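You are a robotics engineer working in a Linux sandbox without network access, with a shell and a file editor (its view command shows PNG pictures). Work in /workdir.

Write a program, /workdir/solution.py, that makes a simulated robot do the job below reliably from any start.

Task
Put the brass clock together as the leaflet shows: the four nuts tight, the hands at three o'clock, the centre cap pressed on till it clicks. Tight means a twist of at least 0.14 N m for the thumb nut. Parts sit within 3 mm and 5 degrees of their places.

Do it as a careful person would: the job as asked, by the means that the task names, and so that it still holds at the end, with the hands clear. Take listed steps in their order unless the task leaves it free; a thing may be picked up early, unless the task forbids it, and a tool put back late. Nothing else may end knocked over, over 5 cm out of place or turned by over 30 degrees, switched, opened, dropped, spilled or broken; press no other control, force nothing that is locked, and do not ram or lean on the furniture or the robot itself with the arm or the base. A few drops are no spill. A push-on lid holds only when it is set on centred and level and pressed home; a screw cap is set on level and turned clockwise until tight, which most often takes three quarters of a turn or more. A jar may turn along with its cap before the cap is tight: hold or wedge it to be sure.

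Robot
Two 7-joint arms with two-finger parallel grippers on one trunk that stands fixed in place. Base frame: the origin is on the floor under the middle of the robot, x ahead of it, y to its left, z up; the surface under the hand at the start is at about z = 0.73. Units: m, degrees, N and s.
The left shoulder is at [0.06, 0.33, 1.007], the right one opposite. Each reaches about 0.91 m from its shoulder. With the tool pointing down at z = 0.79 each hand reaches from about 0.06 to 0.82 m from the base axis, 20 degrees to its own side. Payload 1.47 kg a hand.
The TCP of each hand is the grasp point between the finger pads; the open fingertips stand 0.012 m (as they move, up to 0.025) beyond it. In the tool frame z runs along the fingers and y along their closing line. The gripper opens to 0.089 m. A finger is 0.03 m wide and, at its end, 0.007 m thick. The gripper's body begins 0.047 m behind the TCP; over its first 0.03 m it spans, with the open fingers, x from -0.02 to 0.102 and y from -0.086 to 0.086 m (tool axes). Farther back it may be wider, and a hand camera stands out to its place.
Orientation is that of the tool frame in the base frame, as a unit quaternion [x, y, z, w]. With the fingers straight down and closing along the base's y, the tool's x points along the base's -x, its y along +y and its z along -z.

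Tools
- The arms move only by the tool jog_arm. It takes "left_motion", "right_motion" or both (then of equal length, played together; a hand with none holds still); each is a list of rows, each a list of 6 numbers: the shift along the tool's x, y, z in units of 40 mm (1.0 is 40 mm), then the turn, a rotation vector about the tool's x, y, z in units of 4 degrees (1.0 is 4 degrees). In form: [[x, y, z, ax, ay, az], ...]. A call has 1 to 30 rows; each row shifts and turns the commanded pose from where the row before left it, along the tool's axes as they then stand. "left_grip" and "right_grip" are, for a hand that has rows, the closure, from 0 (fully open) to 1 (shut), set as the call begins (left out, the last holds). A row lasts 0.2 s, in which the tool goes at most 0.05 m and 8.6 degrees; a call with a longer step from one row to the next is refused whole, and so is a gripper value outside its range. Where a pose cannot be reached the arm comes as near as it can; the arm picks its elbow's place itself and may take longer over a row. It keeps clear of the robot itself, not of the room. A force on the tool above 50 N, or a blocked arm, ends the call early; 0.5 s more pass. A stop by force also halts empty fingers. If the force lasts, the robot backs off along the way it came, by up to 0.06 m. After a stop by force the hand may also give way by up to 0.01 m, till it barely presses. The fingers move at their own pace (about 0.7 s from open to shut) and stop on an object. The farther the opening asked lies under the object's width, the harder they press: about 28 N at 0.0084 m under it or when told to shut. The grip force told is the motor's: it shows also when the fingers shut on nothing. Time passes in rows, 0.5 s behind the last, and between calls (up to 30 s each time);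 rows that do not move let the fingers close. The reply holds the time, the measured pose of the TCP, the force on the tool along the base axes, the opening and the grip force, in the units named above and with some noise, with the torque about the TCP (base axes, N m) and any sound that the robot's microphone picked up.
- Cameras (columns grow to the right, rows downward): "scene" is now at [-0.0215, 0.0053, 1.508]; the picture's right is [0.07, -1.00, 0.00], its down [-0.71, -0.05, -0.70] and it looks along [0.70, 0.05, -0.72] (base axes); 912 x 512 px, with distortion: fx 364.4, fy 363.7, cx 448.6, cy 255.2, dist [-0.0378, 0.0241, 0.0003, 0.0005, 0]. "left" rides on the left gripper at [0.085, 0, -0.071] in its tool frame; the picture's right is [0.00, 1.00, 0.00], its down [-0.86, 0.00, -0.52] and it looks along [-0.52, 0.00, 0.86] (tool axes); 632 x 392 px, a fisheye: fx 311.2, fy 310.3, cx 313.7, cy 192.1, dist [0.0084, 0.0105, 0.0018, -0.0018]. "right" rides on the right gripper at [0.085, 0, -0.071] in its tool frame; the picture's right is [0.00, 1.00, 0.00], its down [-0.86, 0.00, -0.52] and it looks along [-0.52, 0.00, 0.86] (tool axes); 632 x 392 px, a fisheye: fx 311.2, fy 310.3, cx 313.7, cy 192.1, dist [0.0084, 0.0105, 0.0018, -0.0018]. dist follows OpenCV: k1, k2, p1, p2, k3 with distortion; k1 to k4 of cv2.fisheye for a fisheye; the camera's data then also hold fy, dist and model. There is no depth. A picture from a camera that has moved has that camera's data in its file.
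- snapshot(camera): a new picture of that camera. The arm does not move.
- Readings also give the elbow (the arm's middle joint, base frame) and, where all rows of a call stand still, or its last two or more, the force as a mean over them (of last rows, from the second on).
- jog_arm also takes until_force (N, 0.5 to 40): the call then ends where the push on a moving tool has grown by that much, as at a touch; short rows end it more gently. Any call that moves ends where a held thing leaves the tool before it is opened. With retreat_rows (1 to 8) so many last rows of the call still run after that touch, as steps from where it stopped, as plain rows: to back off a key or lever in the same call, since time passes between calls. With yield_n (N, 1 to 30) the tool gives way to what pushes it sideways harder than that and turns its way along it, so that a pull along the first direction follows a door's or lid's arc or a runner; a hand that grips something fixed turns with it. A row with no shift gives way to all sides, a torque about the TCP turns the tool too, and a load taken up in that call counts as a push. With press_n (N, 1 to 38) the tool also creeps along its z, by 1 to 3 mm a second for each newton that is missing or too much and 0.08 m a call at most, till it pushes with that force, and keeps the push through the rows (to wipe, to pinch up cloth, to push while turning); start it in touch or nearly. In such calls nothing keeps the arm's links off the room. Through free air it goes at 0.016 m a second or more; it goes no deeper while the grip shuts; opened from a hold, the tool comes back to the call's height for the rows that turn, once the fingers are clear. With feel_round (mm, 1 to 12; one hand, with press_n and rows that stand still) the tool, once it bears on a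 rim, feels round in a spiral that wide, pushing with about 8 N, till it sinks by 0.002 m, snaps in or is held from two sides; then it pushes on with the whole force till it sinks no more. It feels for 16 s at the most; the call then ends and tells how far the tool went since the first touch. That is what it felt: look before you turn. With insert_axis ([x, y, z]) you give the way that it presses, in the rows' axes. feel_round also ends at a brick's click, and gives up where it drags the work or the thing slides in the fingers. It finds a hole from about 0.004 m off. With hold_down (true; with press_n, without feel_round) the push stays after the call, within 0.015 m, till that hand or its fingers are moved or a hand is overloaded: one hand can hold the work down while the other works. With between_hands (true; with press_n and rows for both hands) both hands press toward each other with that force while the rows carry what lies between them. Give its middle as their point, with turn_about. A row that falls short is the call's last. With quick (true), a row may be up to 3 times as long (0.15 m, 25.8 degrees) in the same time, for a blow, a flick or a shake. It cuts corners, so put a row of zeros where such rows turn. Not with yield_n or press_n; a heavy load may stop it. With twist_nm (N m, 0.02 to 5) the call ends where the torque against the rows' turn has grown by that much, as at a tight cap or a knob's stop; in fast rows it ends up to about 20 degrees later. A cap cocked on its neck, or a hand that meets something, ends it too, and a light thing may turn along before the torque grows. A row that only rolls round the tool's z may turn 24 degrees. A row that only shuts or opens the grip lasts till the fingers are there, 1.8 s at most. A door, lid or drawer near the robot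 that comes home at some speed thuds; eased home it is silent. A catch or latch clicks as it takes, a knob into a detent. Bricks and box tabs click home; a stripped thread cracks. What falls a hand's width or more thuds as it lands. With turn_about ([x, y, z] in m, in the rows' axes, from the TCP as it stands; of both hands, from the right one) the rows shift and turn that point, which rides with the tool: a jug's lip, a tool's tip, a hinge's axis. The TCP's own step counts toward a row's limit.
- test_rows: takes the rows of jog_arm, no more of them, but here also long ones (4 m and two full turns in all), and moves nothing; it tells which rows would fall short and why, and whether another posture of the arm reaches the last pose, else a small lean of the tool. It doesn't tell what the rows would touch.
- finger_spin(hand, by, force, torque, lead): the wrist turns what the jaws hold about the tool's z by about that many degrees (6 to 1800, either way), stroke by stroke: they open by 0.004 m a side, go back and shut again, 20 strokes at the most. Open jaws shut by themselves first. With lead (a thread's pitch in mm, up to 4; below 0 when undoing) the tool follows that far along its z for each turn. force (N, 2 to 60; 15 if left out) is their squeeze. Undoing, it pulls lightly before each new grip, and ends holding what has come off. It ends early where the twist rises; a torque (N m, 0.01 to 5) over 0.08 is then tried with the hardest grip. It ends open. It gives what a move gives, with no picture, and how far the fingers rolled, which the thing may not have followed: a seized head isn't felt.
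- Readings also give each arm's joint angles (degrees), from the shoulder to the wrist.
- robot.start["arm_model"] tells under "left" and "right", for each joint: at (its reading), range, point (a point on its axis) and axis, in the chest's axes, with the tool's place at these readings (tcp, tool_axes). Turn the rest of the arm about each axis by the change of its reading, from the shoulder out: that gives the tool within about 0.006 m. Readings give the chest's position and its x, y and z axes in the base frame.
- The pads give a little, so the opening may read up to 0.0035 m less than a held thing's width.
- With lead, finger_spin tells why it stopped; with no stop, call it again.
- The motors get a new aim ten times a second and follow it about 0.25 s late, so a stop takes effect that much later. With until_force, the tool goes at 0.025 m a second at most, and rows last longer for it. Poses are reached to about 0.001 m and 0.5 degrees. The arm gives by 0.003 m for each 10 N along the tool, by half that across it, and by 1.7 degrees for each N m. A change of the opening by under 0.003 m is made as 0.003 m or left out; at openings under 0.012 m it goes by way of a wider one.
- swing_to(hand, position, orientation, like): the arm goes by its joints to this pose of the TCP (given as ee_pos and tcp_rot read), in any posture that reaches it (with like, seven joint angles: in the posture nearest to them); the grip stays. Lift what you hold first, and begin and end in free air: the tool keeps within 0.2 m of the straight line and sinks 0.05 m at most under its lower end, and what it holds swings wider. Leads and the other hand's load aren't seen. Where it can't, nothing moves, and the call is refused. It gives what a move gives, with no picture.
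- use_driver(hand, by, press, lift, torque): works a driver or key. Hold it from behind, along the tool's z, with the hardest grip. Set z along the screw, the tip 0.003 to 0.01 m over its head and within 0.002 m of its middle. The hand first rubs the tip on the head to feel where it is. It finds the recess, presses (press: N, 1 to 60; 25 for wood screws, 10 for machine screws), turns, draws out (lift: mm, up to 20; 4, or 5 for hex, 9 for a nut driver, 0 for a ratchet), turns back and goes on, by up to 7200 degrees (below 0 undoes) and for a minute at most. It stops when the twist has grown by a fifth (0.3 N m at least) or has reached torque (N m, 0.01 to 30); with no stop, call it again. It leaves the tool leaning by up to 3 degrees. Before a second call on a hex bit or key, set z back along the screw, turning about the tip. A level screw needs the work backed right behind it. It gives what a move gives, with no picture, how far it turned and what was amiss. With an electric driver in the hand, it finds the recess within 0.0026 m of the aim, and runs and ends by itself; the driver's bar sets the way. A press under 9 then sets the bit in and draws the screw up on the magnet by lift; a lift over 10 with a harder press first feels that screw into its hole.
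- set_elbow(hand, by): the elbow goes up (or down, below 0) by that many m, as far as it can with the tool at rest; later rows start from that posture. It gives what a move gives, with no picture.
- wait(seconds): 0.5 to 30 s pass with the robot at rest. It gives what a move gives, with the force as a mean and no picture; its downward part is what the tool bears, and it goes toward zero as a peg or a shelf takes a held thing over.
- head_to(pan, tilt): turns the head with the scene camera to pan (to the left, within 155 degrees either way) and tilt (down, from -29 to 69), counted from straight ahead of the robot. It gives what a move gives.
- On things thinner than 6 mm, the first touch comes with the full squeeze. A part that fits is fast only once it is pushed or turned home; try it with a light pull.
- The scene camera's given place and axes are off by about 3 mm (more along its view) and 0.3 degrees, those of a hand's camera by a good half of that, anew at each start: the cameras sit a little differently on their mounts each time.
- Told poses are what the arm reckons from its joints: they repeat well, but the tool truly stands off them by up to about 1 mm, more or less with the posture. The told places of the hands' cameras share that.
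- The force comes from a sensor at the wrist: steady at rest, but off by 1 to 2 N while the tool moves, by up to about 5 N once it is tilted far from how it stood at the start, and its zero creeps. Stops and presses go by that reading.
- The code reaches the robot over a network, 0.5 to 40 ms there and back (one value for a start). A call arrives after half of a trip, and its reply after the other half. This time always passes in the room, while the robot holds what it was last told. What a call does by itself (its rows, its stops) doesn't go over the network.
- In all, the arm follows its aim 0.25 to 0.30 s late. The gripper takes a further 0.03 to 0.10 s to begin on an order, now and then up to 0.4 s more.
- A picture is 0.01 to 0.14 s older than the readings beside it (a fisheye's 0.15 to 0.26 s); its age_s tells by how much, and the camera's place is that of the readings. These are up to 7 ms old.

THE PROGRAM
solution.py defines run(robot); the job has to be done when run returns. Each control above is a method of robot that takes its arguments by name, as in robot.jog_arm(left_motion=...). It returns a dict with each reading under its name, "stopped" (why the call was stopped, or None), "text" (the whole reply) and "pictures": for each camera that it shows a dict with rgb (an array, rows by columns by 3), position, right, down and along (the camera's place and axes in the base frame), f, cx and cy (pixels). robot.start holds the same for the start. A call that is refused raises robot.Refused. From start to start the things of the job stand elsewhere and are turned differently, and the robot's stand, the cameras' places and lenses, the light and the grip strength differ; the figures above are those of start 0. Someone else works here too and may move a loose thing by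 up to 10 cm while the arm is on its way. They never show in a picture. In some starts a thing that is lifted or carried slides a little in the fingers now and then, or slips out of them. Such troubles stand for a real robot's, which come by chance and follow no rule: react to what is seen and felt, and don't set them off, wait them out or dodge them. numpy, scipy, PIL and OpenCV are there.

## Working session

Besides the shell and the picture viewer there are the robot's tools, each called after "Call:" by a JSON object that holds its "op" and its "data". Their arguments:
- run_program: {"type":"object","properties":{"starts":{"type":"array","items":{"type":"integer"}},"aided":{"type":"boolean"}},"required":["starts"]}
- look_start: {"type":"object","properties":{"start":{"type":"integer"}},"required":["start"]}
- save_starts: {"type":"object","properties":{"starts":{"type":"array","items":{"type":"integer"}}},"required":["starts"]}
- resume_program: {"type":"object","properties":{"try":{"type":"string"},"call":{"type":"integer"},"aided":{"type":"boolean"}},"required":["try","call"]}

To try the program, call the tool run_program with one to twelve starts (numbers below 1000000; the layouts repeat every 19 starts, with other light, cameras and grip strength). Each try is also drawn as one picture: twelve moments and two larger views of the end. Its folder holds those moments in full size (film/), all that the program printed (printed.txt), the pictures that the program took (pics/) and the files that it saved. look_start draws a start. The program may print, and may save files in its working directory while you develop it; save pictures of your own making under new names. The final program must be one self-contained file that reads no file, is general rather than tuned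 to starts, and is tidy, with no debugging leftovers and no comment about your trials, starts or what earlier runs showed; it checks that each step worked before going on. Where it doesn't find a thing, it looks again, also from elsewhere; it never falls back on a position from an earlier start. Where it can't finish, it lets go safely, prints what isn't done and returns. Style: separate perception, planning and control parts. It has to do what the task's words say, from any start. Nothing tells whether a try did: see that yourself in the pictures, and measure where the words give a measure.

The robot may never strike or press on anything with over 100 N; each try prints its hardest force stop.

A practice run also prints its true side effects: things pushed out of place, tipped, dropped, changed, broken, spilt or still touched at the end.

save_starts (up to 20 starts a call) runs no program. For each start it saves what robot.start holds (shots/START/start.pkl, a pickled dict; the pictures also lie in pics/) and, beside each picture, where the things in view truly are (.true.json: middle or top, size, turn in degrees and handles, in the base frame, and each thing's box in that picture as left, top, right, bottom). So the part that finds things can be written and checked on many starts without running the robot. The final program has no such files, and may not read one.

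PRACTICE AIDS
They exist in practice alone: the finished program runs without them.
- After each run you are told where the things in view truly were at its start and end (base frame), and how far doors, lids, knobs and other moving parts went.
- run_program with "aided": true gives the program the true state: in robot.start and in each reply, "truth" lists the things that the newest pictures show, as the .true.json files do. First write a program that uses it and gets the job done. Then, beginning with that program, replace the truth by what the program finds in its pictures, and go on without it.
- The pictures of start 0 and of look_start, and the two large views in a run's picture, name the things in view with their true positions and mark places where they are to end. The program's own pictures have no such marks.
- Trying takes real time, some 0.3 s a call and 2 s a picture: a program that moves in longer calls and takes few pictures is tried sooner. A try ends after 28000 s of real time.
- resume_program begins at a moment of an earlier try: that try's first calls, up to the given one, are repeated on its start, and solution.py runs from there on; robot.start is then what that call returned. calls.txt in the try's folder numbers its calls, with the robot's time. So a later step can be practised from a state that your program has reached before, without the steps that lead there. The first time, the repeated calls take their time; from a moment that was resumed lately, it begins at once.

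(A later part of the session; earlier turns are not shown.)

```bash
cd /workdir; cat dev/src/a_geometry.py dev/src/b_shapes.py dev/src/c_kit.py
```

```text
"""Assembles the brass skeleton clock.

Lengths are in mm and angles in degrees, save where the robot is spoken to.
A pose is a 4 x 4 matrix.  The file has these parts: geometry, models of the
kit and the gripper, perception, planning, control, and the job itself.
"""
from dataclasses import dataclass

import cv2
import numpy as np
from scipy import fft
from scipy.optimize import least_squares
from scipy.spatial import cKDTree
from scipy.spatial.transform import Rotation


# =============================================================================
# Geometry
# =============================================================================

UP = np.array([0.0, 0.0, 1.0])


def frame(axes, origin):
    pose = np.eye(4)
    pose[:3, :3], pose[:3, 3] = axes, origin
    return pose


def turn(vector):
    """The rotation matrix of a rotation vector in degrees."""
    return Rotation.from_rotvec(np.radians(vector)).as_matrix()


def turn_vector(axes):
    return np.degrees(Rotation.from_matrix(axes[:3, :3]).as_rotvec())


def upright(x, y, z, yaw=0.0):
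    return frame(turn([0, 0, yaw]), [x, y, z])


def shifted(pose, by):
    return frame(pose[:3, :3], pose[:3, 3] + by)


def at_height(pose, z):
    return shifted(pose, UP * (z - pose[2, 3]))


def nudged(pose, step, about):
    """The pose after a shift and turn (six numbers) in the frame `about`."""
    return about @ frame(turn(step[3:]), step[:3]) @ inverse(about) @ pose


def squared_up(pose):
    """The pose without the skew that rounding leaves in its axes."""
    return frame(Rotation.from_matrix(pose[:3, :3]).as_matrix(), pose[:3, 3])


def inverse(pose):
    return frame(pose[:3, :3].T, -pose[:3, :3].T @ pose[:3, 3])


def apply(pose, points):
    return np.asarray(points, float) @ pose[:3, :3].T + pose[:3, 3]


def yaw_of(pose):
    return float(np.degrees(np.arctan2(pose[1, 0] - pose[0, 1], pose[0, 0] + pose[1, 1])))


def tilt_of(pose):
    return float(np.degrees(np.arccos(np.clip(pose[2, 2], -1, 1))))


def heading(angle):
    return np.array([np.cos(np.radians(angle)), np.sin(np.radians(angle)), 0.0])


def bearing(vector):
    return float(np.degrees(np.arctan2(vector[1], vector[0])))


def wrap(angle):
    return (angle + 180.0) % 360.0 - 180.0


def norm(vectors):
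    return np.linalg.norm(vectors, axis=-1)


def gap(a, b):
    """The level distance between two poses."""
    return float(norm(a[:2, 3] - b[:2, 3]))


# Flat figures, as functions that give the signed distance from their outline.

def disc(x, y, radius):
    return lambda p: np.hypot(p[..., 0] - x, p[..., 1] - y) - radius


def ring(inner, outer):
    return lambda p: np.abs(np.hypot(p[..., 0], p[..., 1]) - (inner + outer) / 2) - (outer - inner) / 2


def oblong(x, y, half_x, half_y, corner=0.0):
    def distance(p):
        q = np.abs(p[..., :2] - [x, y]) - [half_x - corner, half_y - corner]
        return norm(np.maximum(q, 0)) + np.minimum(q.max(-1), 0) - corner
    return distance


def bar(start, end, width):
    start, span = np.array(start, float), np.subtract(end, start)

    def distance(p):
        q = p[..., :2] - start
        return norm(q - np.clip(q @ span / (span @ span), 0, 1)[..., None] * span) - width / 2
    return distance


def kite(x, back, front, half_width):
    def distance(p):
        return np.max([(side * (p[..., 0] - x) * half_width + (np.abs(p[..., 1]) - half_width) * length)
                       / np.hypot(length, half_width) for side, length in ((-1, back), (1, front))], axis=0)
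    return distance


def union(*figures):
    return lambda p: np.min([figure(p) for figure in figures], axis=0)


def cut(figure, *holes):
    return lambda p: np.maximum(figure(p), -union(*holes)(p))


# =============================================================================
# Shapes: solids whose edges are looked for in pictures and kept clear of
# =============================================================================

STEP, GOLD_LINE, DARK_LINE = 0, 1, -1


@dataclass
class Edges:
    """Points on a shape's edges, the edges' directions, and their kinds."""
    points: np.ndarray
    along: np.ndarray
    kind: np.ndarray

    @staticmethod
    def of(points, along, kind=STEP):
        return Edges(points, np.broadcast_to(along, points.shape), np.full(len(points), kind))

    @staticmethod
    def joined(pieces):
        pieces = list(pieces) + [Edges.of(np.zeros((0, 3)), UP)]
        return Edges(*(np.concatenate([getattr(piece, name) for piece in pieces])
                       for name in ("points", "along", "kind")))

    def only(self, keep):
        return Edges(self.points[keep], self.along[keep], self.kind[keep])

    def placed(self, pose):
        return Edges(apply(pose, self.points), self.along @ pose[:3, :3].T, self.kind)


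def circle(x, y, z, radius):
    """Points on a level circle, and the outward directions there."""
    count = int(np.clip(4 * radius, 14, 72))
    angles = np.arange(count) * 2 * np.pi / count
    outward = np.c_[np.cos(angles), np.sin(angles), np.zeros(count)]
    return [x, y, z] + radius * outward, outward


def sight_line(points, eye, low, high):
    """Where the lines from the points to the eye enter and leave a layer, and which cross it."""
    span = eye - points
    rise = np.where(np.abs(span[:, 2]) < 1e-6, 1e-6, span[:, 2])
    shares = np.sort(np.clip(np.c_[low - points[:, 2], high - points[:, 2]] / rise[:, None], 0, 1))
    enter, leave = (points + shares[:, [i]] * span for i in (0, 1))
    return enter, leave, np.abs(leave[:, 2] - enter[:, 2]) > 0.3


class Drawing:
    """Lines on a face that looks up."""

    def __init__(self, lines):
        self.lines, self.cloud = lines, np.zeros((0, 3))

    def edges(self, eye):
        return self.lines.only(self.lines.points[:, 2] < eye[2])

    def hides(self, points, eye, margin):
        return np.zeros(len(points), bool)


def round_mark(radius, z, x=0.0, y=0.0, kind=STEP):
    points, outward = circle(x, y, z, radius)
    return Drawing(Edges.of(points, np.cross(UP, outward), kind))


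def stroke(start, end, count):
    span = np.subtract(end, start)
    return Edges.of(start + (np.arange(count)[:, None] + 0.5) / count * span, span / norm(span), DARK_LINE)


class Prism:
    """An upright solid.  `show` names its edges that pictures show well."""

    def __init__(self, rim, outward, low, high, show):
        self.rim, self.outward, self.low, self.high, self.show = rim, outward, low, high, show

    def edges(self, eye):
        facing = np.sum((eye - self.rim) * self.outward, axis=1) > 0
        pieces = []
        for name, z, open_to_eye in (("top", self.high, eye[2] > self.high), ("foot", self.low, eye[2] < self.low)):
            line = Edges.of(self.rim + z * UP, np.cross(UP, self.outward))
            if name in self.show:
                pieces.append(line.only(facing | open_to_eye))
            elif "outline" in self.show:
                pieces.append(line.only(facing != open_to_eye))
        return Edges.joined(pieces)


class Rod(Prism):
    def __init__(self, radius, low, high, x=0.0, y=0.0, show="top sides"):
        super().__init__(*circle(x, y, 0.0, radius), low, high, show)
        self.radius, self.centre = radius, np.array([x, y, 0.0])
        wall = self.rim[::2] if radius > 3.5 else self.rim[::4]
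        lid = [self.centre + (wall - self.centre) * share for share in np.arange(0, 1, 4 / radius)]
        self.cloud = np.concatenate([wall + z * UP for z in np.linspace(low, high, int((high - low) / 5) + 2)]
                                    + [layer + high * UP for layer in lid])

    def edges(self, eye):
        pieces = [super().edges(eye)]
        away = norm((eye - self.centre)[:2])
        if "sides" in self.show and away > 3 * self.radius:
            heights = np.arange(self.low + 1.5, self.high - 1.0, 2.0)[:, None] * UP
            for side in (-1, 1):
                outward = heading(bearing(eye - self.centre) + side * np.degrees(np.arccos(self.radius / away)))
                pieces.append(Edges.of(self.centre + self.radius * outward + heights, -side * UP))
        return Edges.joined(pieces)

    def hides(self, points, eye, margin):
        enter, leave, crosses = sight_line(points, eye, self.low, self.high)
        start, span = (enter - self.centre)[:, :2], (leave - enter)[:, :2]
        share = np.clip(-np.sum(start * span, 1) / np.maximum(np.sum(span * span, 1), 1e-9), 0, 1)
        return crosses & (norm(start + share[:, None] * span) < self.radius + margin)


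class Slab(Prism):
    """A flat figure with a thickness; `size` bounds the figure."""

    def __init__(self, figure, size, low, high, show="outline", spacing=3.0):
        self.figure = figure
        ticks = np.arange(-size, size, 0.25)
        inside = figure(np.stack(np.meshgrid(ticks, ticks), -1)) < 0
        chains = cv2.findContours(inside.astype(np.uint8), cv2.RETR_LIST, cv2.CHAIN_APPROX_NONE)[0]
        rim = np.concatenate([ticks[chain[::int(np.clip(len(chain) / 12, 1, spacing / 0.28)), 0]] for chain in chains])
        for _ in range(2):
            slope = np.stack([figure(rim + step) - figure(rim - step) for step in 0.4 * np.eye(2)], 1) / 0.8
            outward = slope / np.maximum(norm(slope), 1e-6)[:, None]
            rim = rim - figure(rim)[:, None] * outward
        smooth = norm(slope) > 0.97
        super().__init__(np.pad(rim[smooth], ((0, 0), (0, 1))), np.pad(outward[smooth], ((0, 0), (0, 1))), low, high, show)
        face = np.stack(np.meshgrid(ticks[::20], ticks[::20], [0.0]), -1).reshape(-1, 3)
        self.cloud = np.concatenate([self.rim + low * UP, self.rim + high * UP, face[figure(face) < 0] + high * UP])

    def hides(self, points, eye, margin):
        enter, leave, crosses = sight_line(points, eye, self.low, self.high)
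        hidden = np.zeros(len(points), bool)
        if crosses.any():
            probes = enter[crosses] + np.linspace(0, 1, 5)[:, None, None] * (leave - enter)[crosses]
            hidden[crosses] = self.figure(probes).min(0) < margin
        return hidden


class Shape:
    def __init__(self, *solids):
        self.solids = solids
        self.cloud = np.concatenate([solid.cloud for solid in solids])
        self.radius, self.top = norm(self.cloud[:, :2]).max(), self.cloud[:, 2].max()

    def edges(self, eye):
        """The edges that an eye sees; both are in the shape's own frame."""
        edges = Edges.joined(solid.edges(eye) for solid in self.solids)
        return edges.only(~self.hides(edges.points, eye, -0.2))

    def hides(self, points, eye, margin):
        return np.any([solid.hides(points, eye, margin) for solid in self.solids], axis=0)


class Placed:
    """A shape at a pose, as a solid of a larger shape."""

    def __init__(self, shape, pose):
        self.shape, self.pose, self.cloud = shape, pose, apply(pose, shape.cloud)

    def edges(self, eye):
        return self.shape.edges(apply(inverse(self.pose), eye)).placed(self.pose)

    def hides(self, points, eye, margin):
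        return self.shape.hides(apply(inverse(self.pose), points), apply(inverse(self.pose), eye), margin)


# =============================================================================
# The kit.  The clock's frame: on the back plate's face at the centre pin,
# x toward twelve o'clock.  A part's frame: under its middle.
# =============================================================================

TABLE_Z = 730.0
TRAY_HEIGHT, BACK_HEIGHT, STAND_HEIGHT = 14.0, 16.0, 18.0

BARREL_PIN, MEDIUM_PIN, ESCAPE_PIN, ANCHOR_PIN = (-30.9, 17.55), (12.4, -29.9), (33.6, -9.6), (42.9, 22.0)
WHEEL_PINS = (BARREL_PIN, MEDIUM_PIN, ESCAPE_PIN, ANCHOR_PIN)
STUDS = ((62.0, 58.0), (62.0, -58.0), (-62.0, 58.0), (-62.0, -58.0))
DIAL_FEET = ((44.6, 4.0), (-15.2, 41.6), (-15.2, -41.4))
PIN_TIP, STUD_TIP, CENTRE_SHOULDER, CENTRE_TIP = 48.0, 56.0, 82.0, 90.0

BACK_PLATE = Shape(
    Slab(union(oblong(0, 0, 75, 70, 10), disc(72.5, 0, 17)), 95, -6, 0, "top", 4.0),
    *(round_mark(radius, 0, *pin, kind=GOLD_LINE)
      for radius, pin in ((29.7, BARREL_PIN), (26.7, (0, 0)), (23.8, MEDIUM_PIN), (17.2, ESCAPE_PIN))),
    Rod(2.75, 0, CENTRE_SHOULDER, show="sides"), Rod(1.4, CENTRE_SHOULDER, CENTRE_TIP),
    *(Rod(2.05, 0, PIN_TIP - 3, *pin, show="sides") for pin in WHEEL_PINS),
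    *(solid for stud in STUDS for solid in (Rod(2.65, 0, 47, *stud, show="sides"), Rod(2.9, 47, 53, *stud, show=""),
                                            Rod(2.1, 53, STUD_TIP, *stud, show="top"))))


def arbor(bore, *solids, bare_from):
    """A wheel on its steel tube."""
    return Shape(Rod(4.5, 0, bare_from, show=""), Rod(4.5, bare_from, 45), round_mark(bore, 45), *solids)


def numerals(z):
    """The dial's hour ticks and the strokes of its numerals."""
    letters = {"I": [(0, 0)], "V": [(-2, 0), (2, 0)], "X": [(-2, 2), (2, -2)]}
    lines = []
    for hour, word in enumerate("XII I II III IIII V VI VII VIII IX X XI".split()):
        widths = np.array([2.45 if letter == "I" else 4.5 for letter in word])
        middles = np.cumsum(widths) - widths / 2 - widths.sum() / 2
        strokes = [stroke([50.2, 0, z], [52.6, 0, z], 2)]
        strokes += [stroke([48.1, -middle - top, z], [38.6, -middle - foot, z], 4)
                    for letter, middle in zip(word, middles) for top, foot in letters[letter]]
        lines.append(Edges.joined(strokes).placed(upright(0, 0, 0, -30 * hour)))
    return Drawing(Edges.joined(lines))


def clock_hand(blade, length):
    return Shape(Rod(6.9, 0, 8, show="top foot"), round_mark(3.0, 8), Slab(blade, length + 3, 0.7, 2, spacing=1.5))


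BARREL = arbor(2.3, Rod(29.15, 4.6, 7.6, show="outline"), Rod(24, 7.6, 19.4, show="top"), bare_from=19.4)
LARGE_WHEEL = arbor(3.1, Slab(ring(21.3, 26.1), 30, 22, 25), Rod(7, 22, 25, show=""), bare_from=25)
MEDIUM_WHEEL = arbor(2.3, Slab(ring(18.35, 23.3), 30, 28.5, 31.4), Rod(7, 28.5, 31.4, show=""), bare_from=31.4)
ESCAPE_WHEEL = arbor(2.3, Slab(ring(11.4, 17.3), 22, 7, 10.4), Rod(6, 28, 33, show=""), bare_from=33)
ANCHOR = arbor(2.3, Slab(union(disc(0, 0, 6.5), disc(-12.1, 0, 5.8),
                               *(bar((3, 0), (11.1, 14.55 * side), 4.3) for side in (-1, 1)),
                               *(bar((11.1, 14.55 * side), (21.7, 19.5 * side), 4.3) for side in (-1, 1))),
                         30, 7, 11, spacing=1.5), bare_from=11)
HOUR_WHEEL = Shape(Rod(15.1, 2, 4.7, show="outline"), Rod(6, 0, 16), round_mark(3.1, 16))
PILLAR = Shape(Rod(8, 0, 3.5, show="outline"), Rod(5, 3.5, 42.5, show=""), Rod(7.1, 18, 28, show="sides"),
               Rod(8, 42.5, 46, show="top"), round_mark(3.1, 46))
NUT = Shape(Rod(6, 0, 2.9, show=""), Rod(10.3, 2.9, 12.5, show="top foot"), round_mark(3.1, 12.5))
HOUR_HAND = clock_hand(union(bar((0, 0), (25, 0), 2.5), kite(27.4, 5.4, 9.8, 4.85)), 38)
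MINUTE_HAND = clock_hand(bar((0, 0), (48.4, 0), 2.1), 50)
CAP = Shape(Rod(6.9, 0, 11, show="top foot sides"))

FRONT_PLATE = Shape(
    Slab(cut(union(ring(38.7, 49.9), disc(0, 0, 11.05), disc(76, 0, 11.9), bar((45, 0), (76, 0), 9.5),
                   *(union(disc(x, y, 10.9), bar((0, 0), (x, y), 11.05), bar((0, 0), (x / 2, y / 2), 11.9))
                     for x, y in STUDS),
                   *(disc(*pin, 8.6) for pin in WHEEL_PINS), disc(26, -24, 10)),
             disc(0, 0, 3.4), *(disc(*stud, 3.2) for stud in STUDS), *(disc(*pin, 2.65) for pin in WHEEL_PINS),
             *(disc(*foot, 2.2) for foot in DIAL_FEET)),
         95, 0.3, 3),
    Rod(6.3, 3, 8, -16, -15, show=""))
DIAL = Shape(Slab(ring(34.8, 54.3), 60, 15.9, 17.5), numerals(17.5), *(Rod(2.5, 0, 15.9, *foot, show="") for foot in DIAL_FEET))

WHEEL_TRAY = Shape(Slab(oblong(0, 0, 85, 125), 130, -TRAY_HEIGHT, 0, "top", 5.0))
FITTINGS_TRAY = Shape(Slab(oblong(0, 0, 55, 135), 140, -TRAY_HEIGHT, 0, "top", 5.0))
STAND = Shape(Slab(oblong(0, 0, 55, 60), 65, -STAND_HEIGHT, -8, "", 5.0))


@dataclass
class Grip:
    """Where the jaws may take a part, in its frame."""
    width: float
    height: float                 # of the middle of the band that is held
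    depth: float                  # of the fingers' lowest corner under that
    spots: tuple = tuple((0.0, 0.0, yaw) for yaw in range(-180, 180, 15))
    leans: tuple = (0, 6, 12, 18, 24, 30)
    deepening: float = 0.0        # more depth for each degree of lean


@dataclass(eq=False)
class Thing:
    """Something on the bench.  It rides on its carrier: a tray, the clock, an arm, or None for the table."""
    name: str
    shape: Shape
    carrier: object = None
    place: np.ndarray = None      # its pose in the carrier's frame
    keyed: bool = False           # whether its turn about the upright matters
    grip: Grip = None
    seat: np.ndarray = None       # its pose in the finished clock
    gates: tuple = ()             # heights over the seat at which it meets a pin's end or a hole
    play: float = 0.5             # how far off its seat it still goes on
    arm_length: float = 0.0       # how far from its middle its holes or feet lie

    @property
    def pose(self):
        return self.place if self.carrier is None else self.carrier.pose @ self.place

    def put(self, pose, carrier=None):
        self.carrier, self.place = carrier, squared_up(pose if carrier is None else inverse(carrier.pose) @ pose)


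class Bench:
    """What is known of the things on the table."""

    def __init__(self):
        def loose(name, shape, height, **more):
            return Thing(name, shape, None, upright(0, 0, TABLE_Z + height), **more)

        def wheel(name, shape, slot, pin, band, gates=(PIN_TIP,)):
            return Thing(name, shape, self.wheel_tray, upright(*slot, 0), False, Grip(9, *band), upright(*pin, 0), gates)

        def hand(name, shape, y, height, yaw):
            return Thing(name, shape, self.fittings_tray, upright(-6.5, y, 0), True,
                         Grip(14, 5, 3.2, ((0, 0, 0), (0, 0, 180))), upright(0, 0, height, yaw), on_centre(height))

        def on_centre(height):
            return CENTRE_TIP - height, CENTRE_SHOULDER - height

        self.wheel_tray = loose("wheel tray", WHEEL_TRAY, TRAY_HEIGHT, keyed=True)
        self.fittings_tray = loose("fittings tray", FITTINGS_TRAY, TRAY_HEIGHT, keyed=True)
        self.stand = loose("stand", STAND, STAND_HEIGHT, keyed=True)
        self.clock = loose("back plate", BACK_PLATE, BACK_HEIGHT, keyed=True, grip=Grip(5, 70, 12))
        self.anchor = Thing("anchor", ANCHOR, self.wheel_tray, upright(-48.5, 87, 0, -90), True, Grip(9, 35, 10),
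                            upright(*ANCHOR_PIN, 0, bearing(np.subtract(ESCAPE_PIN, ANCHOR_PIN))), (PIN_TIP,))
        self.wheels = [self.anchor,
                       wheel("escape wheel", ESCAPE_WHEEL, (-48.5, 0.3), ESCAPE_PIN, (40, 5)),
                       wheel("barrel", BARREL, (44, 90), BARREL_PIN, (34, 11)),
                       wheel("large wheel", LARGE_WHEEL, (44, -5), (0, 0), (36, 8.5), on_centre(0)),
                       wheel("medium wheel", MEDIUM_WHEEL, (44, -90), MEDIUM_PIN, (39.5, 6))]
        self.pillars = [Thing(f"pillar {i + 1}", PILLAR, self.fittings_tray, upright(28, 112.5 - 45 * i, 0), False,
                              Grip(15.4, 38, 14), upright(*stud, 0), (STUD_TIP, 49)) for i, stud in enumerate(STUDS)]
        spoke = bearing(STUDS[0])
        self.front = loose("front plate", FRONT_PLATE, STAND_HEIGHT, keyed=True,
                           grip=Grip(11.6, 1.5, 4.5, ((*16.8 * heading(spoke)[:2], spoke),), (25, 29, 33)),
                           seat=upright(0, 0, 46), gates=(*on_centre(46), STUD_TIP - 46, 6, PIN_TIP - 46),
                           play=0.7, arm_length=85)
        self.nuts = [Thing(f"nut {i + 1}", NUT, self.fittings_tray, upright(-30, 112.5 - 45 * i, 0), False,
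                           Grip(22, 8.3, 4, leans=(0,)), upright(*stud, 49), (STUD_TIP - 49,)) for i, stud in enumerate(STUDS)]
        rim = tuple((*43.2 * heading(at)[:2], at + side) for at in range(0, 360, 15) for side in (-90, 90))
        self.dial = loose("dial", DIAL, 0, keyed=True, grip=Grip(21.4, 16.7, 4.5, rim, deepening=0.16),
                          seat=upright(0, 0, 44.5), gates=(4.5,), arm_length=44)
        self.hour_wheel = Thing("hour wheel", HOUR_WHEEL, self.wheel_tray, upright(-48.5, -79.5, 0), False,
                                Grip(12, 11.5, 4.8), upright(0, 0, 49), on_centre(49))
        self.hands = [hand("hour hand", HOUR_HAND, -71, 65, -90), hand("minute hand", MINUTE_HAND, -112, 73, 0)]
        self.cap = loose("cap", CAP, 0, grip=Grip(14, 6.5, 4), seat=upright(0, 0, CENTRE_SHOULDER),
                         gates=on_centre(CENTRE_SHOULDER)[:1])
        self.parts = [*self.wheels, *self.pillars, self.front, *self.nuts, self.dial, self.hour_wheel,
                      *self.hands, self.cap]
        self.things = [self.wheel_tray, self.fittings_tray, self.clock, self.stand, *self.parts]
        self.table = None

    def riders(self, carrier):
        return [thing for thing in self.things if thing.carrier is carrier]

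    def near(self, point, radius, but=()):
        """(shape, pose) of the things that come within the radius of the point, seen from above."""
        return [(thing.shape, thing.pose) for thing in self.things
                if thing not in but and norm(thing.pose[:2, 3] - point[:2]) < radius + thing.shape.radius]


# -----------------------------------------------------------------------------
# The gripper, in the tool's frame
# -----------------------------------------------------------------------------

FULL_OPENING = 88.9
PAD_WIDTH = 30.0


def fingertip(opening):
    """How far the fingertips stand beyond the TCP."""
    return float(np.interp(opening, [0, 10, 16, 22, 31, 44.5, 65, 89], [24.5, 25.4, 25.4, 25.2, 24.9, 23.9, 20.3, 12.5]))


def gripper_boxes(opening):
    """Boxes, as rows of lowest and highest corner, that hold the gripper."""
    inner, tip = opening / 2, fingertip(opening)
    finger = [[[-15, inner, tip - 40], [15, inner + 7, tip]],
              [[-8, inner + 7, tip - 40], [8, inner + 13, tip - 9]],
              [[-14, inner + 3, tip - 54], [14, inner + 20, tip - 38]],
              [[-14, min(inner + 4, 22), -47], [14, inner + 20, tip - 54]],
              [[-8, inner + 20, tip - 62], [8, inner + 34, tip - 46]],
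              [[-8, inner + 20, -78], [8, min(inner + 54, 87), tip - 55]]]
    mirrored = [[[x0, -y1, z0], [x1, -y0, z1]] for (x0, y0, z0), (x1, y1, z1) in finger]
    body = [[[-22, -54, -75], [26, 54, -46]], [[-58, -54, -200], [36, 54, -72]], [[60, -25, -120], [103, 25, -56]]]
    return np.array(finger + mirrored + body, float)
```

```bash
cd /workdir; cat dev/src/d_perception.py dev/devaid.py dev/ed.py
```

```text
# =============================================================================
# Perception
# =============================================================================

BENCH_MIDDLE, BENCH_RADIUS = np.array([700.0, 20.0]), 560.0


def told_pose(picture):
    axes = Rotation.from_matrix(np.c_[picture["right"], picture["down"], picture["along"]]).as_matrix()
    return frame(axes, 1000 * np.array(picture["position"]))


class View:
    """A hand camera's picture.  `mount` is the camera's told pose on the tool; `fix` corrects it."""

    def __init__(self, picture, tool, mount, fix, opening):
        self.tool, self.told, self.fix, self.opening = tool, tool @ mount, fix, opening
        self.rgb, self.load = picture["rgb"], None
        self.focal = np.array([picture["f"], picture["fy"]])
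        self.middle = np.array([picture["cx"], picture["cy"]])
        self.distortion = np.r_[np.array(picture["dist"])[::-1], 1.0]
        self.boxes = gripper_boxes(opening)[:12]
        self.smooth = cv2.GaussianBlur(self.rgb.astype(np.float32), (0, 0), 0.6)
        self.smooth *= 110 / max(np.percentile(self.smooth[::4, ::4].mean(2), 75), 20)
        red, green, blue = cv2.split(np.log(self.smooth + 12))
        self.cues = cv2.merge([(red + green + blue) / 3, 1.5 * (red - green), red - blue])

    @property
    def pose(self):
        return self.told @ self.fix

    @property
    def eye(self):
        return self.pose[:3, 3]

    def project(self, points):
        local = apply(inverse(self.pose), points)
        off_axis = np.maximum(norm(local[..., :2]), 1e-9)
        angle = np.arctan2(off_axis, local[..., 2])
        scale = angle * np.polyval(self.distortion, angle ** 2) / off_axis
        return local[..., :2] * scale[..., None] * self.focal + self.middle

    def shows(self, points, margin=0.8):
        """Which points lie in the picture and not behind the hand's own fingers."""
        pixels = self.project(points)
        inside = np.all((pixels > 5) & (pixels < np.array(self.rgb.shape[1::-1]) - 6), axis=-1)
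        inside &= norm(pixels - self.middle) < 325
        eye = apply(inverse(self.tool), self.eye)
        span = apply(inverse(self.tool), points) - eye
        span = np.where(np.abs(span) < 1e-6, 1e-6, span)
        for low, high in self.boxes:
            first, second = (low - margin - eye) / span, (high + margin - eye) / span
            enter, leave = np.minimum(first, second).max(-1), np.maximum(first, second).min(-1)
            inside &= (enter > leave) | (enter > 1)
        return inside


def sample(image, pixels):
    pixels = pixels.astype(np.float32)
    return cv2.remap(image, pixels[..., 0], pixels[..., 1], cv2.INTER_CUBIC, borderMode=cv2.BORDER_REPLICATE)


def visible_edges(view, shape, pose, others=()):
    """The shape's edges that the view shows, past the fingers and the other (shape, pose) pairs."""
    edges = shape.edges(apply(inverse(pose), view.eye)).placed(pose)
    edges = edges.only(view.shows(edges.points))
    if view.load is not None and view.load[0] is not shape:
        others = [*others, (view.load[0], view.tool @ view.load[1])]
    for other, other_pose in others:
        back = inverse(other_pose)
        edges = edges.only(~other.hides(apply(back, edges.points), apply(back, view.eye), 1.2))
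    return edges


@dataclass
class Matches:
    """For each model point: its edge's normal in the picture and how far along it a real edge lies."""
    pixels: np.ndarray
    normal: np.ndarray
    offset: np.ndarray
    strength: np.ndarray
    found: np.ndarray


def match_edges(view, edges, reach):
    pixels = view.project(edges.points)
    along = view.project(edges.points + 0.1 * edges.along) - pixels
    along /= np.maximum(norm(along), 1e-9)[:, None]
    normal = np.c_[along[:, 1], -along[:, 0]]
    if not len(pixels):
        return Matches(pixels, normal, np.zeros(0), np.zeros(0), np.zeros(0, bool))
    steps = np.arange(-reach - 2, reach + 2.01, 0.25)
    line = pixels[:, None] + steps[:, None] * normal[:, None]
    profile = sum(sample(view.smooth, line + side * along[:, None]) for side in (-0.9, 0, 0.9)) / 3
    change = norm(profile[:, 9:-3] - profile[:, 3:-9])
    gold = profile[..., 0] + profile[..., 1] - profile[..., 2]
    ridge = 2 * gold[:, 6:-6] - gold[:, :-12] - gold[:, 12:]
    response, steps = np.where(edges.kind[:, None] == STEP, change, edges.kind[:, None] * ridge), steps[6:-6]
    before, peak, after = response[:, :-2], response[:, 1:-1], response[:, 2:]
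    nearness = np.exp(-0.5 * (steps[1:-1] / (0.7 * reach)) ** 2)
    merit = np.where((peak >= before) & (peak > after), np.sqrt(np.maximum(peak, 0)) * nearness, 0)
    pick = np.arange(len(pixels)), merit.argmax(1)
    bend = np.minimum(before[pick] - 2 * peak[pick] + after[pick], -1e-6)
    offset = steps[1:-1][pick[1]] + 0.125 * np.clip((before[pick] - after[pick]) / bend, -1, 1)
    return Matches(pixels, normal, offset, peak[pick], (merit[pick] > 0) & (peak[pick] > 7))


@dataclass
class Fit:
    """A pose, the share of the model's visible edges that the pictures bear out, and their number."""
    pose: np.ndarray
    support: float
    count: int


def support_of(shape, pose, views, others=()):
    matches = [match_edges(view, visible_edges(view, shape, pose, others), 2.0) for view in views]
    good = np.concatenate([m.found & (np.abs(m.offset) < 0.9) for m in matches])
    return Fit(pose, float(good.mean()) if len(good) else 0.0, len(good))


def edge_weights(matches, reach):
    return (matches.found * np.clip(matches.strength / 30, 0.2, 1)
            / (1 + (matches.offset / (0.6 * reach - 0.4)) ** 2) ** 2)


def refine(shape, pose, views, freedom, others=(), about=None, reaches=(4, 2.5, 1.5)):
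    """Fits the shape's edges to the views.

    `freedom` tells how far (three shifts, three turns, in the frame `about`)
    the true pose is likely to lie from the given one.
    """
    prior = squared_up(pose)
    about = prior if about is None else squared_up(about)
    step, stiffness = np.zeros(6), np.diag(1 / np.maximum(freedom, 1e-3) ** 2)
    for reach in reaches:
        pose, seen = nudged(prior, step, about), []
        probes = [nudged(prior, step + probe, about) for probe in 0.01 * np.eye(6)]
        for view in views:
            own = visible_edges(view, shape, pose, others).placed(inverse(pose))
            pixels = view.project(apply(pose, own.points))
            seen.append((view, own, np.stack([view.project(apply(probe, own.points)) - pixels for probe in probes], 1) / 0.01))
        for _ in range(5):
            normal_matrix, pull = stiffness.copy(), -stiffness @ step
            for view, own, motion in seen:
                matches = match_edges(view, own.placed(nudged(prior, step, about)), reach)
                slopes, weights = np.sum(motion * matches.normal[:, None], 2), edge_weights(matches, reach) / 0.7 ** 2
                normal_matrix += slopes.T @ (weights[:, None] * slopes)
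                pull += slopes.T @ (weights * matches.offset)
            change = np.linalg.solve(normal_matrix, pull)
            step = step + change
            if np.abs(change).max() < 0.015 * reach:
                break
    return support_of(shape, nudged(prior, step, about), views, others)


def direction_map(views, centre, z, ticks):
    """The pictures' edges as they would lie on a level plane: doubled direction, strength up to 1."""
    points = np.stack(np.meshgrid(centre[0] + ticks, centre[1] + ticks, [z], indexing="ij"), -1)[:, :, 0]
    cell = ticks[1] - ticks[0]
    total, weights = np.zeros(points.shape[:2], np.complex64), np.full(points.shape[:2], 1e-9, np.float32)
    for view in views:
        distance = norm(points[::4, ::4] - view.eye)
        weight = view.shows(points[::4, ::4], 2.0) * (200 / distance) ** 4
        if not weight.any():
            continue
        blur = max(0.5, 0.5 * cell * view.focal[0] / distance.min())
        cues = sample(cv2.GaussianBlur(view.cues, (0, 0), blur), view.project(points))
        cues = cv2.GaussianBlur(cues, (0, 0), 0.7)
        slope = np.gradient(cues, axis=0) + 1j * np.gradient(cues, axis=1)
        direction = (slope * slope).sum(2)
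        weight = cv2.resize(weight.astype(np.float32), total.shape)
        total += weight * direction / (np.abs(direction) + 0.035 ** 2)
        weights += weight
    return total / weights


def search(shapes, views, centre, span, yaws=(0.0,), cell=1.0, allowed=None):
    """Slides and turns upright shapes, given as (shape, pose) pairs about `centre`, over the pictures.

    Gives the best pose of the group and its score, from 0 to 1.
    """
    eye = min((view.eye for view in views), key=lambda eye: norm(eye - centre))
    pieces = []
    for yaw in yaws:
        placed = [(shape, upright(*centre, yaw) @ pose) for shape, pose in shapes]
        edges = Edges.joined(shape.edges(apply(inverse(pose), eye)).placed(pose) for shape, pose in placed)
        pieces.append(edges.only((np.abs(edges.along[:, 2]) < 0.5) & (edges.kind == STEP)))
    radius = int(max(norm(edges.points[:, :2] - centre[:2]).max() for edges in pieces) / cell) + 3
    half = int(span / cell) + 1
    size = cv2.getOptimalDFTSize(2 * (radius + half) + 1)
    ticks = (np.arange(size) - radius - half) * cell
    shifts = np.stack(np.meshgrid(*[ticks[radius:radius + 2 * half + 1]] * 2, [0.0], indexing="ij"), -1)[:, :, 0]
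    barred = norm(shifts) > span + cell
    if allowed is not None:
        barred |= ~allowed(centre + shifts)
    spectra, best = {}, (upright(*centre), -1.0)
    for yaw, edges in zip(yaws, pieces):
        cells = np.round((edges.points[:, :2] - centre[:2]) / cell).astype(int) + radius
        wanted = -(edges.along[:, 0] + 1j * edges.along[:, 1]) ** 2
        levels, product = np.round(edges.points[:, 2]), 0
        for level in np.unique(levels):
            if level not in spectra:
                spectra[level] = fft.fft2(direction_map(views, centre, level, ticks))
            stencil = np.zeros((size, size), np.complex64)
            np.add.at(stencil, tuple(cells[levels == level].T), wanted[levels == level])
            product = product + spectra[level] * np.conj(fft.fft2(stencil))
        scores = np.where(barred, -1, fft.ifft2(product).real[:2 * half + 1, :2 * half + 1] / len(levels))
        peak = np.unravel_index(scores.argmax(), scores.shape)
        if scores[peak] > best[1]:
            best = upright(*(centre + shifts[peak]), yaw), float(scores[peak])
    return best


def calibrate(views, shape, pose):
    """The correction of the camera's told pose that makes several views of one level thing agree."""
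    def unpack(values):
        return frame(turn(values[3:6]), values[:3]), upright(*values[6:])

    def errors(values):
        fix, pose = unpack(values)
        misses = [values[:3] / 1.5, values[3:6] / 0.2, [(values[8] - height) / 0.1]]
        for view, own, matches in seen:
            view.fix = fix
            moved = np.sum((view.project(apply(pose, own)) - matches.pixels) * matches.normal, 1)
            misses.append((moved - matches.offset) * np.sqrt(edge_weights(matches, reach)) / 0.7)
        return np.concatenate(misses)

    height = pose[2, 3]
    values = np.r_[np.zeros(6), pose[:3, 3], yaw_of(pose)]
    for reach in (5, 4, 3, 2, 1.5, 1.5):
        fix, pose = unpack(values)
        seen = []
        for view in views:
            view.fix = fix
            edges = visible_edges(view, shape, pose)
            seen.append((view, apply(inverse(pose), edges.points), match_edges(view, edges, reach)))
        values = least_squares(errors, values, diff_step=None, x_scale=1.0, max_nfev=4).x
    fix, pose = unpack(values)
    for view in views:
        view.fix = fix
    return fix, support_of(shape, pose, views)


def read_dial(view, pose):
    """The dial's pose, turned till its numerals lie on the dark strokes in the picture."""
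    light = view.cues[..., 0]
    darkness = np.clip(cv2.morphologyEx(light, cv2.MORPH_BLACKHAT, np.ones((5, 5))), 0, 0.5)
    strokes = DIAL.edges(1e4 * UP)
    poses = [pose @ upright(0, 0, 0, yaw) for yaw in np.arange(0, 360, 0.75)]
    points = np.array([apply(turned, strokes.points[strokes.kind == DARK_LINE]) for turned in poses])
    seen = view.shows(points)
    return poses[np.argmax((sample(darkness, view.project(points)) * seen).sum(1) / (seen.sum(1) + 1))]


def level_freedom(thing, height=0.7):
    return np.array([4, 4, height, 0, 0, 4 * thing.keyed])


def sight(thing, view, span, others=(), allowed=None):
    """Looks in one close view for an upright thing near where it is thought to be."""
    expected = thing.pose
    unmoved = refine(thing.shape, expected, [view], level_freedom(thing, 0.3), others)
    cell = max(0.5, span / 60, thing.shape.radius / 90)
    yaws = [yaw_of(expected)]
    if thing.keyed and thing.shape is not DIAL:
        step = np.degrees(1.5 * cell / thing.shape.radius)
        yaws = yaws + np.arange(-1, 1.001, 1 / np.ceil(min(span, 60) / step)) * min(span, 60)
    pose, _ = search([(thing.shape, np.eye(4))], [view], expected[:3, 3], span, yaws, cell, allowed)
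    if thing.shape is DIAL:
        pose = read_dial(view, refine(DIAL, pose, [view], [4, 4, 0.3, 0, 0, 0], others).pose)
    moved = refine(thing.shape, pose, [view], level_freedom(thing, 0.3), others)
    return moved if moved.support > unmoved.support + 0.05 else unmoved


def locate(thing, riders, views, allowed):
    """Looks for a loose thing all over the table."""
    cell = 3.0 if thing.shape.radius > 40 else 1.0
    by_outline = thing.keyed and thing.shape is not DIAL
    yaws = np.arange(-180, 180, np.degrees(1.7 * cell / thing.shape.radius)) if by_outline else [0.0]
    centre = np.array([*BENCH_MIDDLE, thing.pose[2, 3]])
    pose, _ = search([(thing.shape, np.eye(4))], views, centre, BENCH_RADIUS, yaws, cell, allowed)
    view = min(views, key=lambda view: norm(view.eye - pose[:3, 3]))
    if thing.shape is DIAL:
        pose = read_dial(view, refine(DIAL, pose, [view], [4, 4, 0.3, 0, 0, 0]).pose)
    best, best_merit = None, -1.0
    for yaw in (0, 90, 180, 270) if by_outline else (0,):
        turned = pose @ upright(0, 0, 0, yaw)
        others = [(rider.shape, turned @ rider.place) for rider in riders]
        fit = refine(thing.shape, turned, [view], level_freedom(thing, 0.3), others, reaches=(6, 3, 2))
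        loads = [refine(rider.shape, fit.pose @ rider.place, [view], [1.5, 1.5, 0, 0, 0, 0], reaches=(2.5,)).support
                 for rider in riders]
        merit = fit.support + sum(loads) / max(len(loads), 1)
        if merit > best_merit:
            best, best_merit = fit, merit
    return best


class TableTop:
    """The table as the views show it: how far a point lies from its edge, and from anything on it."""
    CELL = 4.0

    def __init__(self, views):
        ticks = np.arange(-BENCH_RADIUS, BENCH_RADIUS, self.CELL)
        points = np.stack(np.meshgrid(BENCH_MIDDLE[0] + ticks, BENCH_MIDDLE[1] + ticks, [TABLE_Z], indexing="ij"), -1)[:, :, 0]
        middle = norm((points[..., :2] - BENCH_MIDDLE) / [150, 400]) < 1
        bare = np.zeros(middle.shape, np.uint8)
        for view in views:
            seen = view.shows(points, 3.0)
            tint = sample(cv2.GaussianBlur(view.cues, (0, 0), 1.5), view.project(points))[..., 1:]
            bare |= seen & (norm(tint - np.median(tint[seen & middle], axis=0)) < 0.22)
        bare = cv2.morphologyEx(bare, cv2.MORPH_OPEN, np.ones((3, 3)))
        outline = max(cv2.findContours(bare, cv2.RETR_EXTERNAL, cv2.CHAIN_APPROX_SIMPLE)[0], key=cv2.contourArea)
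        top = cv2.fillConvexPoly(np.zeros_like(bare), cv2.convexHull(outline), 1)
        self.maps = [cv2.distanceTransform(np.pad(area, 1), cv2.DIST_L2, 5)[1:-1, 1:-1] * self.CELL
                     for area in (top, bare & top)]

    def look_up(self, which, points):
        cells = np.round((points[..., :2] - BENCH_MIDDLE + BENCH_RADIUS) / self.CELL).astype(int)
        cells = np.clip(cells, 0, len(self.maps[which]) - 1)
        return self.maps[which][cells[..., 0], cells[..., 1]]

    def from_edge(self, points):
        return self.look_up(0, points)

    def room(self, points):
        return self.look_up(1, points)


# ---- development aids (not in the final program) ----
import pickle, base64, time as _time
np.set_printoptions(suppress=True, linewidth=200, precision=2)
DEV = {"calls": 0, "done": [], "views": 0, "t": 0.0}
class DevStop(Exception): pass
class DevRobot:
    def __init__(self, robot):
        self._r = robot; self.start = robot.start; self.Refused = robot.Refused
        if DEV_STATE:
            fake = dict(position=[0, 0, 0], right=[1, 0, 0], down=[0, 1, 0], along=[0, 0, 1])
            self.start = dict(robot.wait(seconds=0.5), pictures={"left": fake, "right": fake})
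    def __getattr__(self, name):
        def call(**kw):
            DEV["calls"] += 1
            r = getattr(self._r, name)(**kw)
            DEV["t"] = r.get("time_s", DEV["t"])
            if r.get("truth"): DEV["truth"] = r["truth"]
            log = open("log.txt", "a"); log.write("%d %s %s\n   %s\n" % (DEV["calls"], name, {k: (len(v) if k.endswith("motion") else v) for k, v in kw.items()}, _brief(r["text"]))); log.close()
            for word in ("click", "thud", "crack"):
                if word in r["text"]: note("  SOUND", [l for l in r["text"].split("\n") if word in l][0][:120])
            return r
        return call
def _brief(text):
    return " | ".join(l for l in text.split("\n") if not any(w in l for w in ("elbow:", "chest", "head pan", "truth", "allow a turn")))[:1500]
def _fmt(a):
    if isinstance(a, Fit): return "%s s%.2f n%d" % (_fmt(a.pose), a.support, a.count)
    if isinstance(a, np.ndarray) and a.shape == (4, 4): return "(%.2f %.2f %.2f yaw %.2f%s)" % (*a[:3, 3], yaw_of(a), " tilt %.1f" % tilt_of(a) if tilt_of(a) > 0.05 else "")
    if isinstance(a, np.ndarray): return "[" + " ".join("%.2f" % x for x in a.ravel()) + "]"
    if isinstance(a, float): return "%.2f" % a
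    return str(a)
def note(*a):
    with open("notes.txt", "a") as f: f.write("c%d v%d " % (DEV["calls"], DEV["views"] - 1) + " ".join(_fmt(x) for x in a) + "\n")
def _things(maker):
    return {t.name: (getattr(t.carrier, "name", None) or getattr(t.carrier, "side", None), t.place) for t in maker.bench.things}
def dev_view(arm, picture, view):
    meta = {k: v for k, v in picture.items() if k != "rgb"}
    maker = DEV["maker"]
    pickle.dump({"meta": meta, "call": DEV["calls"], "side": arm.side, "tool": view.tool, "mount": arm.mount, "fix": view.fix, "opening": view.opening,
                 "things": _things(maker), "poses": {t.name: t.pose for t in maker.bench.things}, "truth": DEV.get("truth"), "png": cv2.imencode(".png", picture["rgb"])[1]}, open("v%03d.pkl" % DEV["views"], "wb"))
    DEV["views"] += 1
def dev_skip(maker, name): return name in DEV["done"] or name in DEV_SKIP
def dev_done(maker, name):
    DEV["done"].append(name)
    note("== done", name, "t=%.0f" % DEV["t"])
    state = {"dev": {k: DEV[k] for k in ("calls", "done", "views")}, "things": _things(maker), "table": maker.bench.table.maps if maker.bench.table else None,
             "maker": {k: v for k, v in vars(maker).items() if k not in ("robot", "bench", "arms")},
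             "arms": {s: {k: v for k, v in vars(a).items() if k not in ("robot", "reply")} for s, a in maker.arms.items()}}
    pickle.dump(state, open("state_%s.pkl" % name.replace(" ", "_"), "wb"))
    if name == DEV_UNTIL: raise DevStop
def dev_restore(maker):
    DEV["maker"] = maker
    if not DEV_STATE: return
    import zlib
    state = pickle.loads(zlib.decompress(base64.b64decode(DEV_STATE)))
    DEV.update(state["dev"]); DEV["calls"] += 1; vars(maker).update(state["maker"])
    named = {t.name: t for t in maker.bench.things}; named.update(maker.arms); named[None] = None
    for n, (c, p) in state["things"].items(): named[n].carrier, named[n].place = named[c], squared_up(p)
    if state["table"]: maker.bench.table = TableTop.__new__(TableTop); maker.bench.table.maps = state["table"]
    for s, v in state["arms"].items(): vars(maker.arms[s]).update(v)
def dev_offset(part, tool): return shifted(tool, np.array(DEV_OFFSETS.get(part.name, [0, 0, 0]), float))
def sub(p,a,b,n=1):
    p='/workdir/dev/src/'+p; s=open(p).read(); assert a in s,(p,a); open(p,'w').write(s.replace(a,b) if n==0 else s.replace(a,b,n))
def between(p,a,b,new):
    p='/workdir/dev/src/'+p; s=open(p).read(); i=s.index(a); j=s.index(b,i) if b else len(s); open(p,'w').write(s[:i]+new+s[j:])
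```

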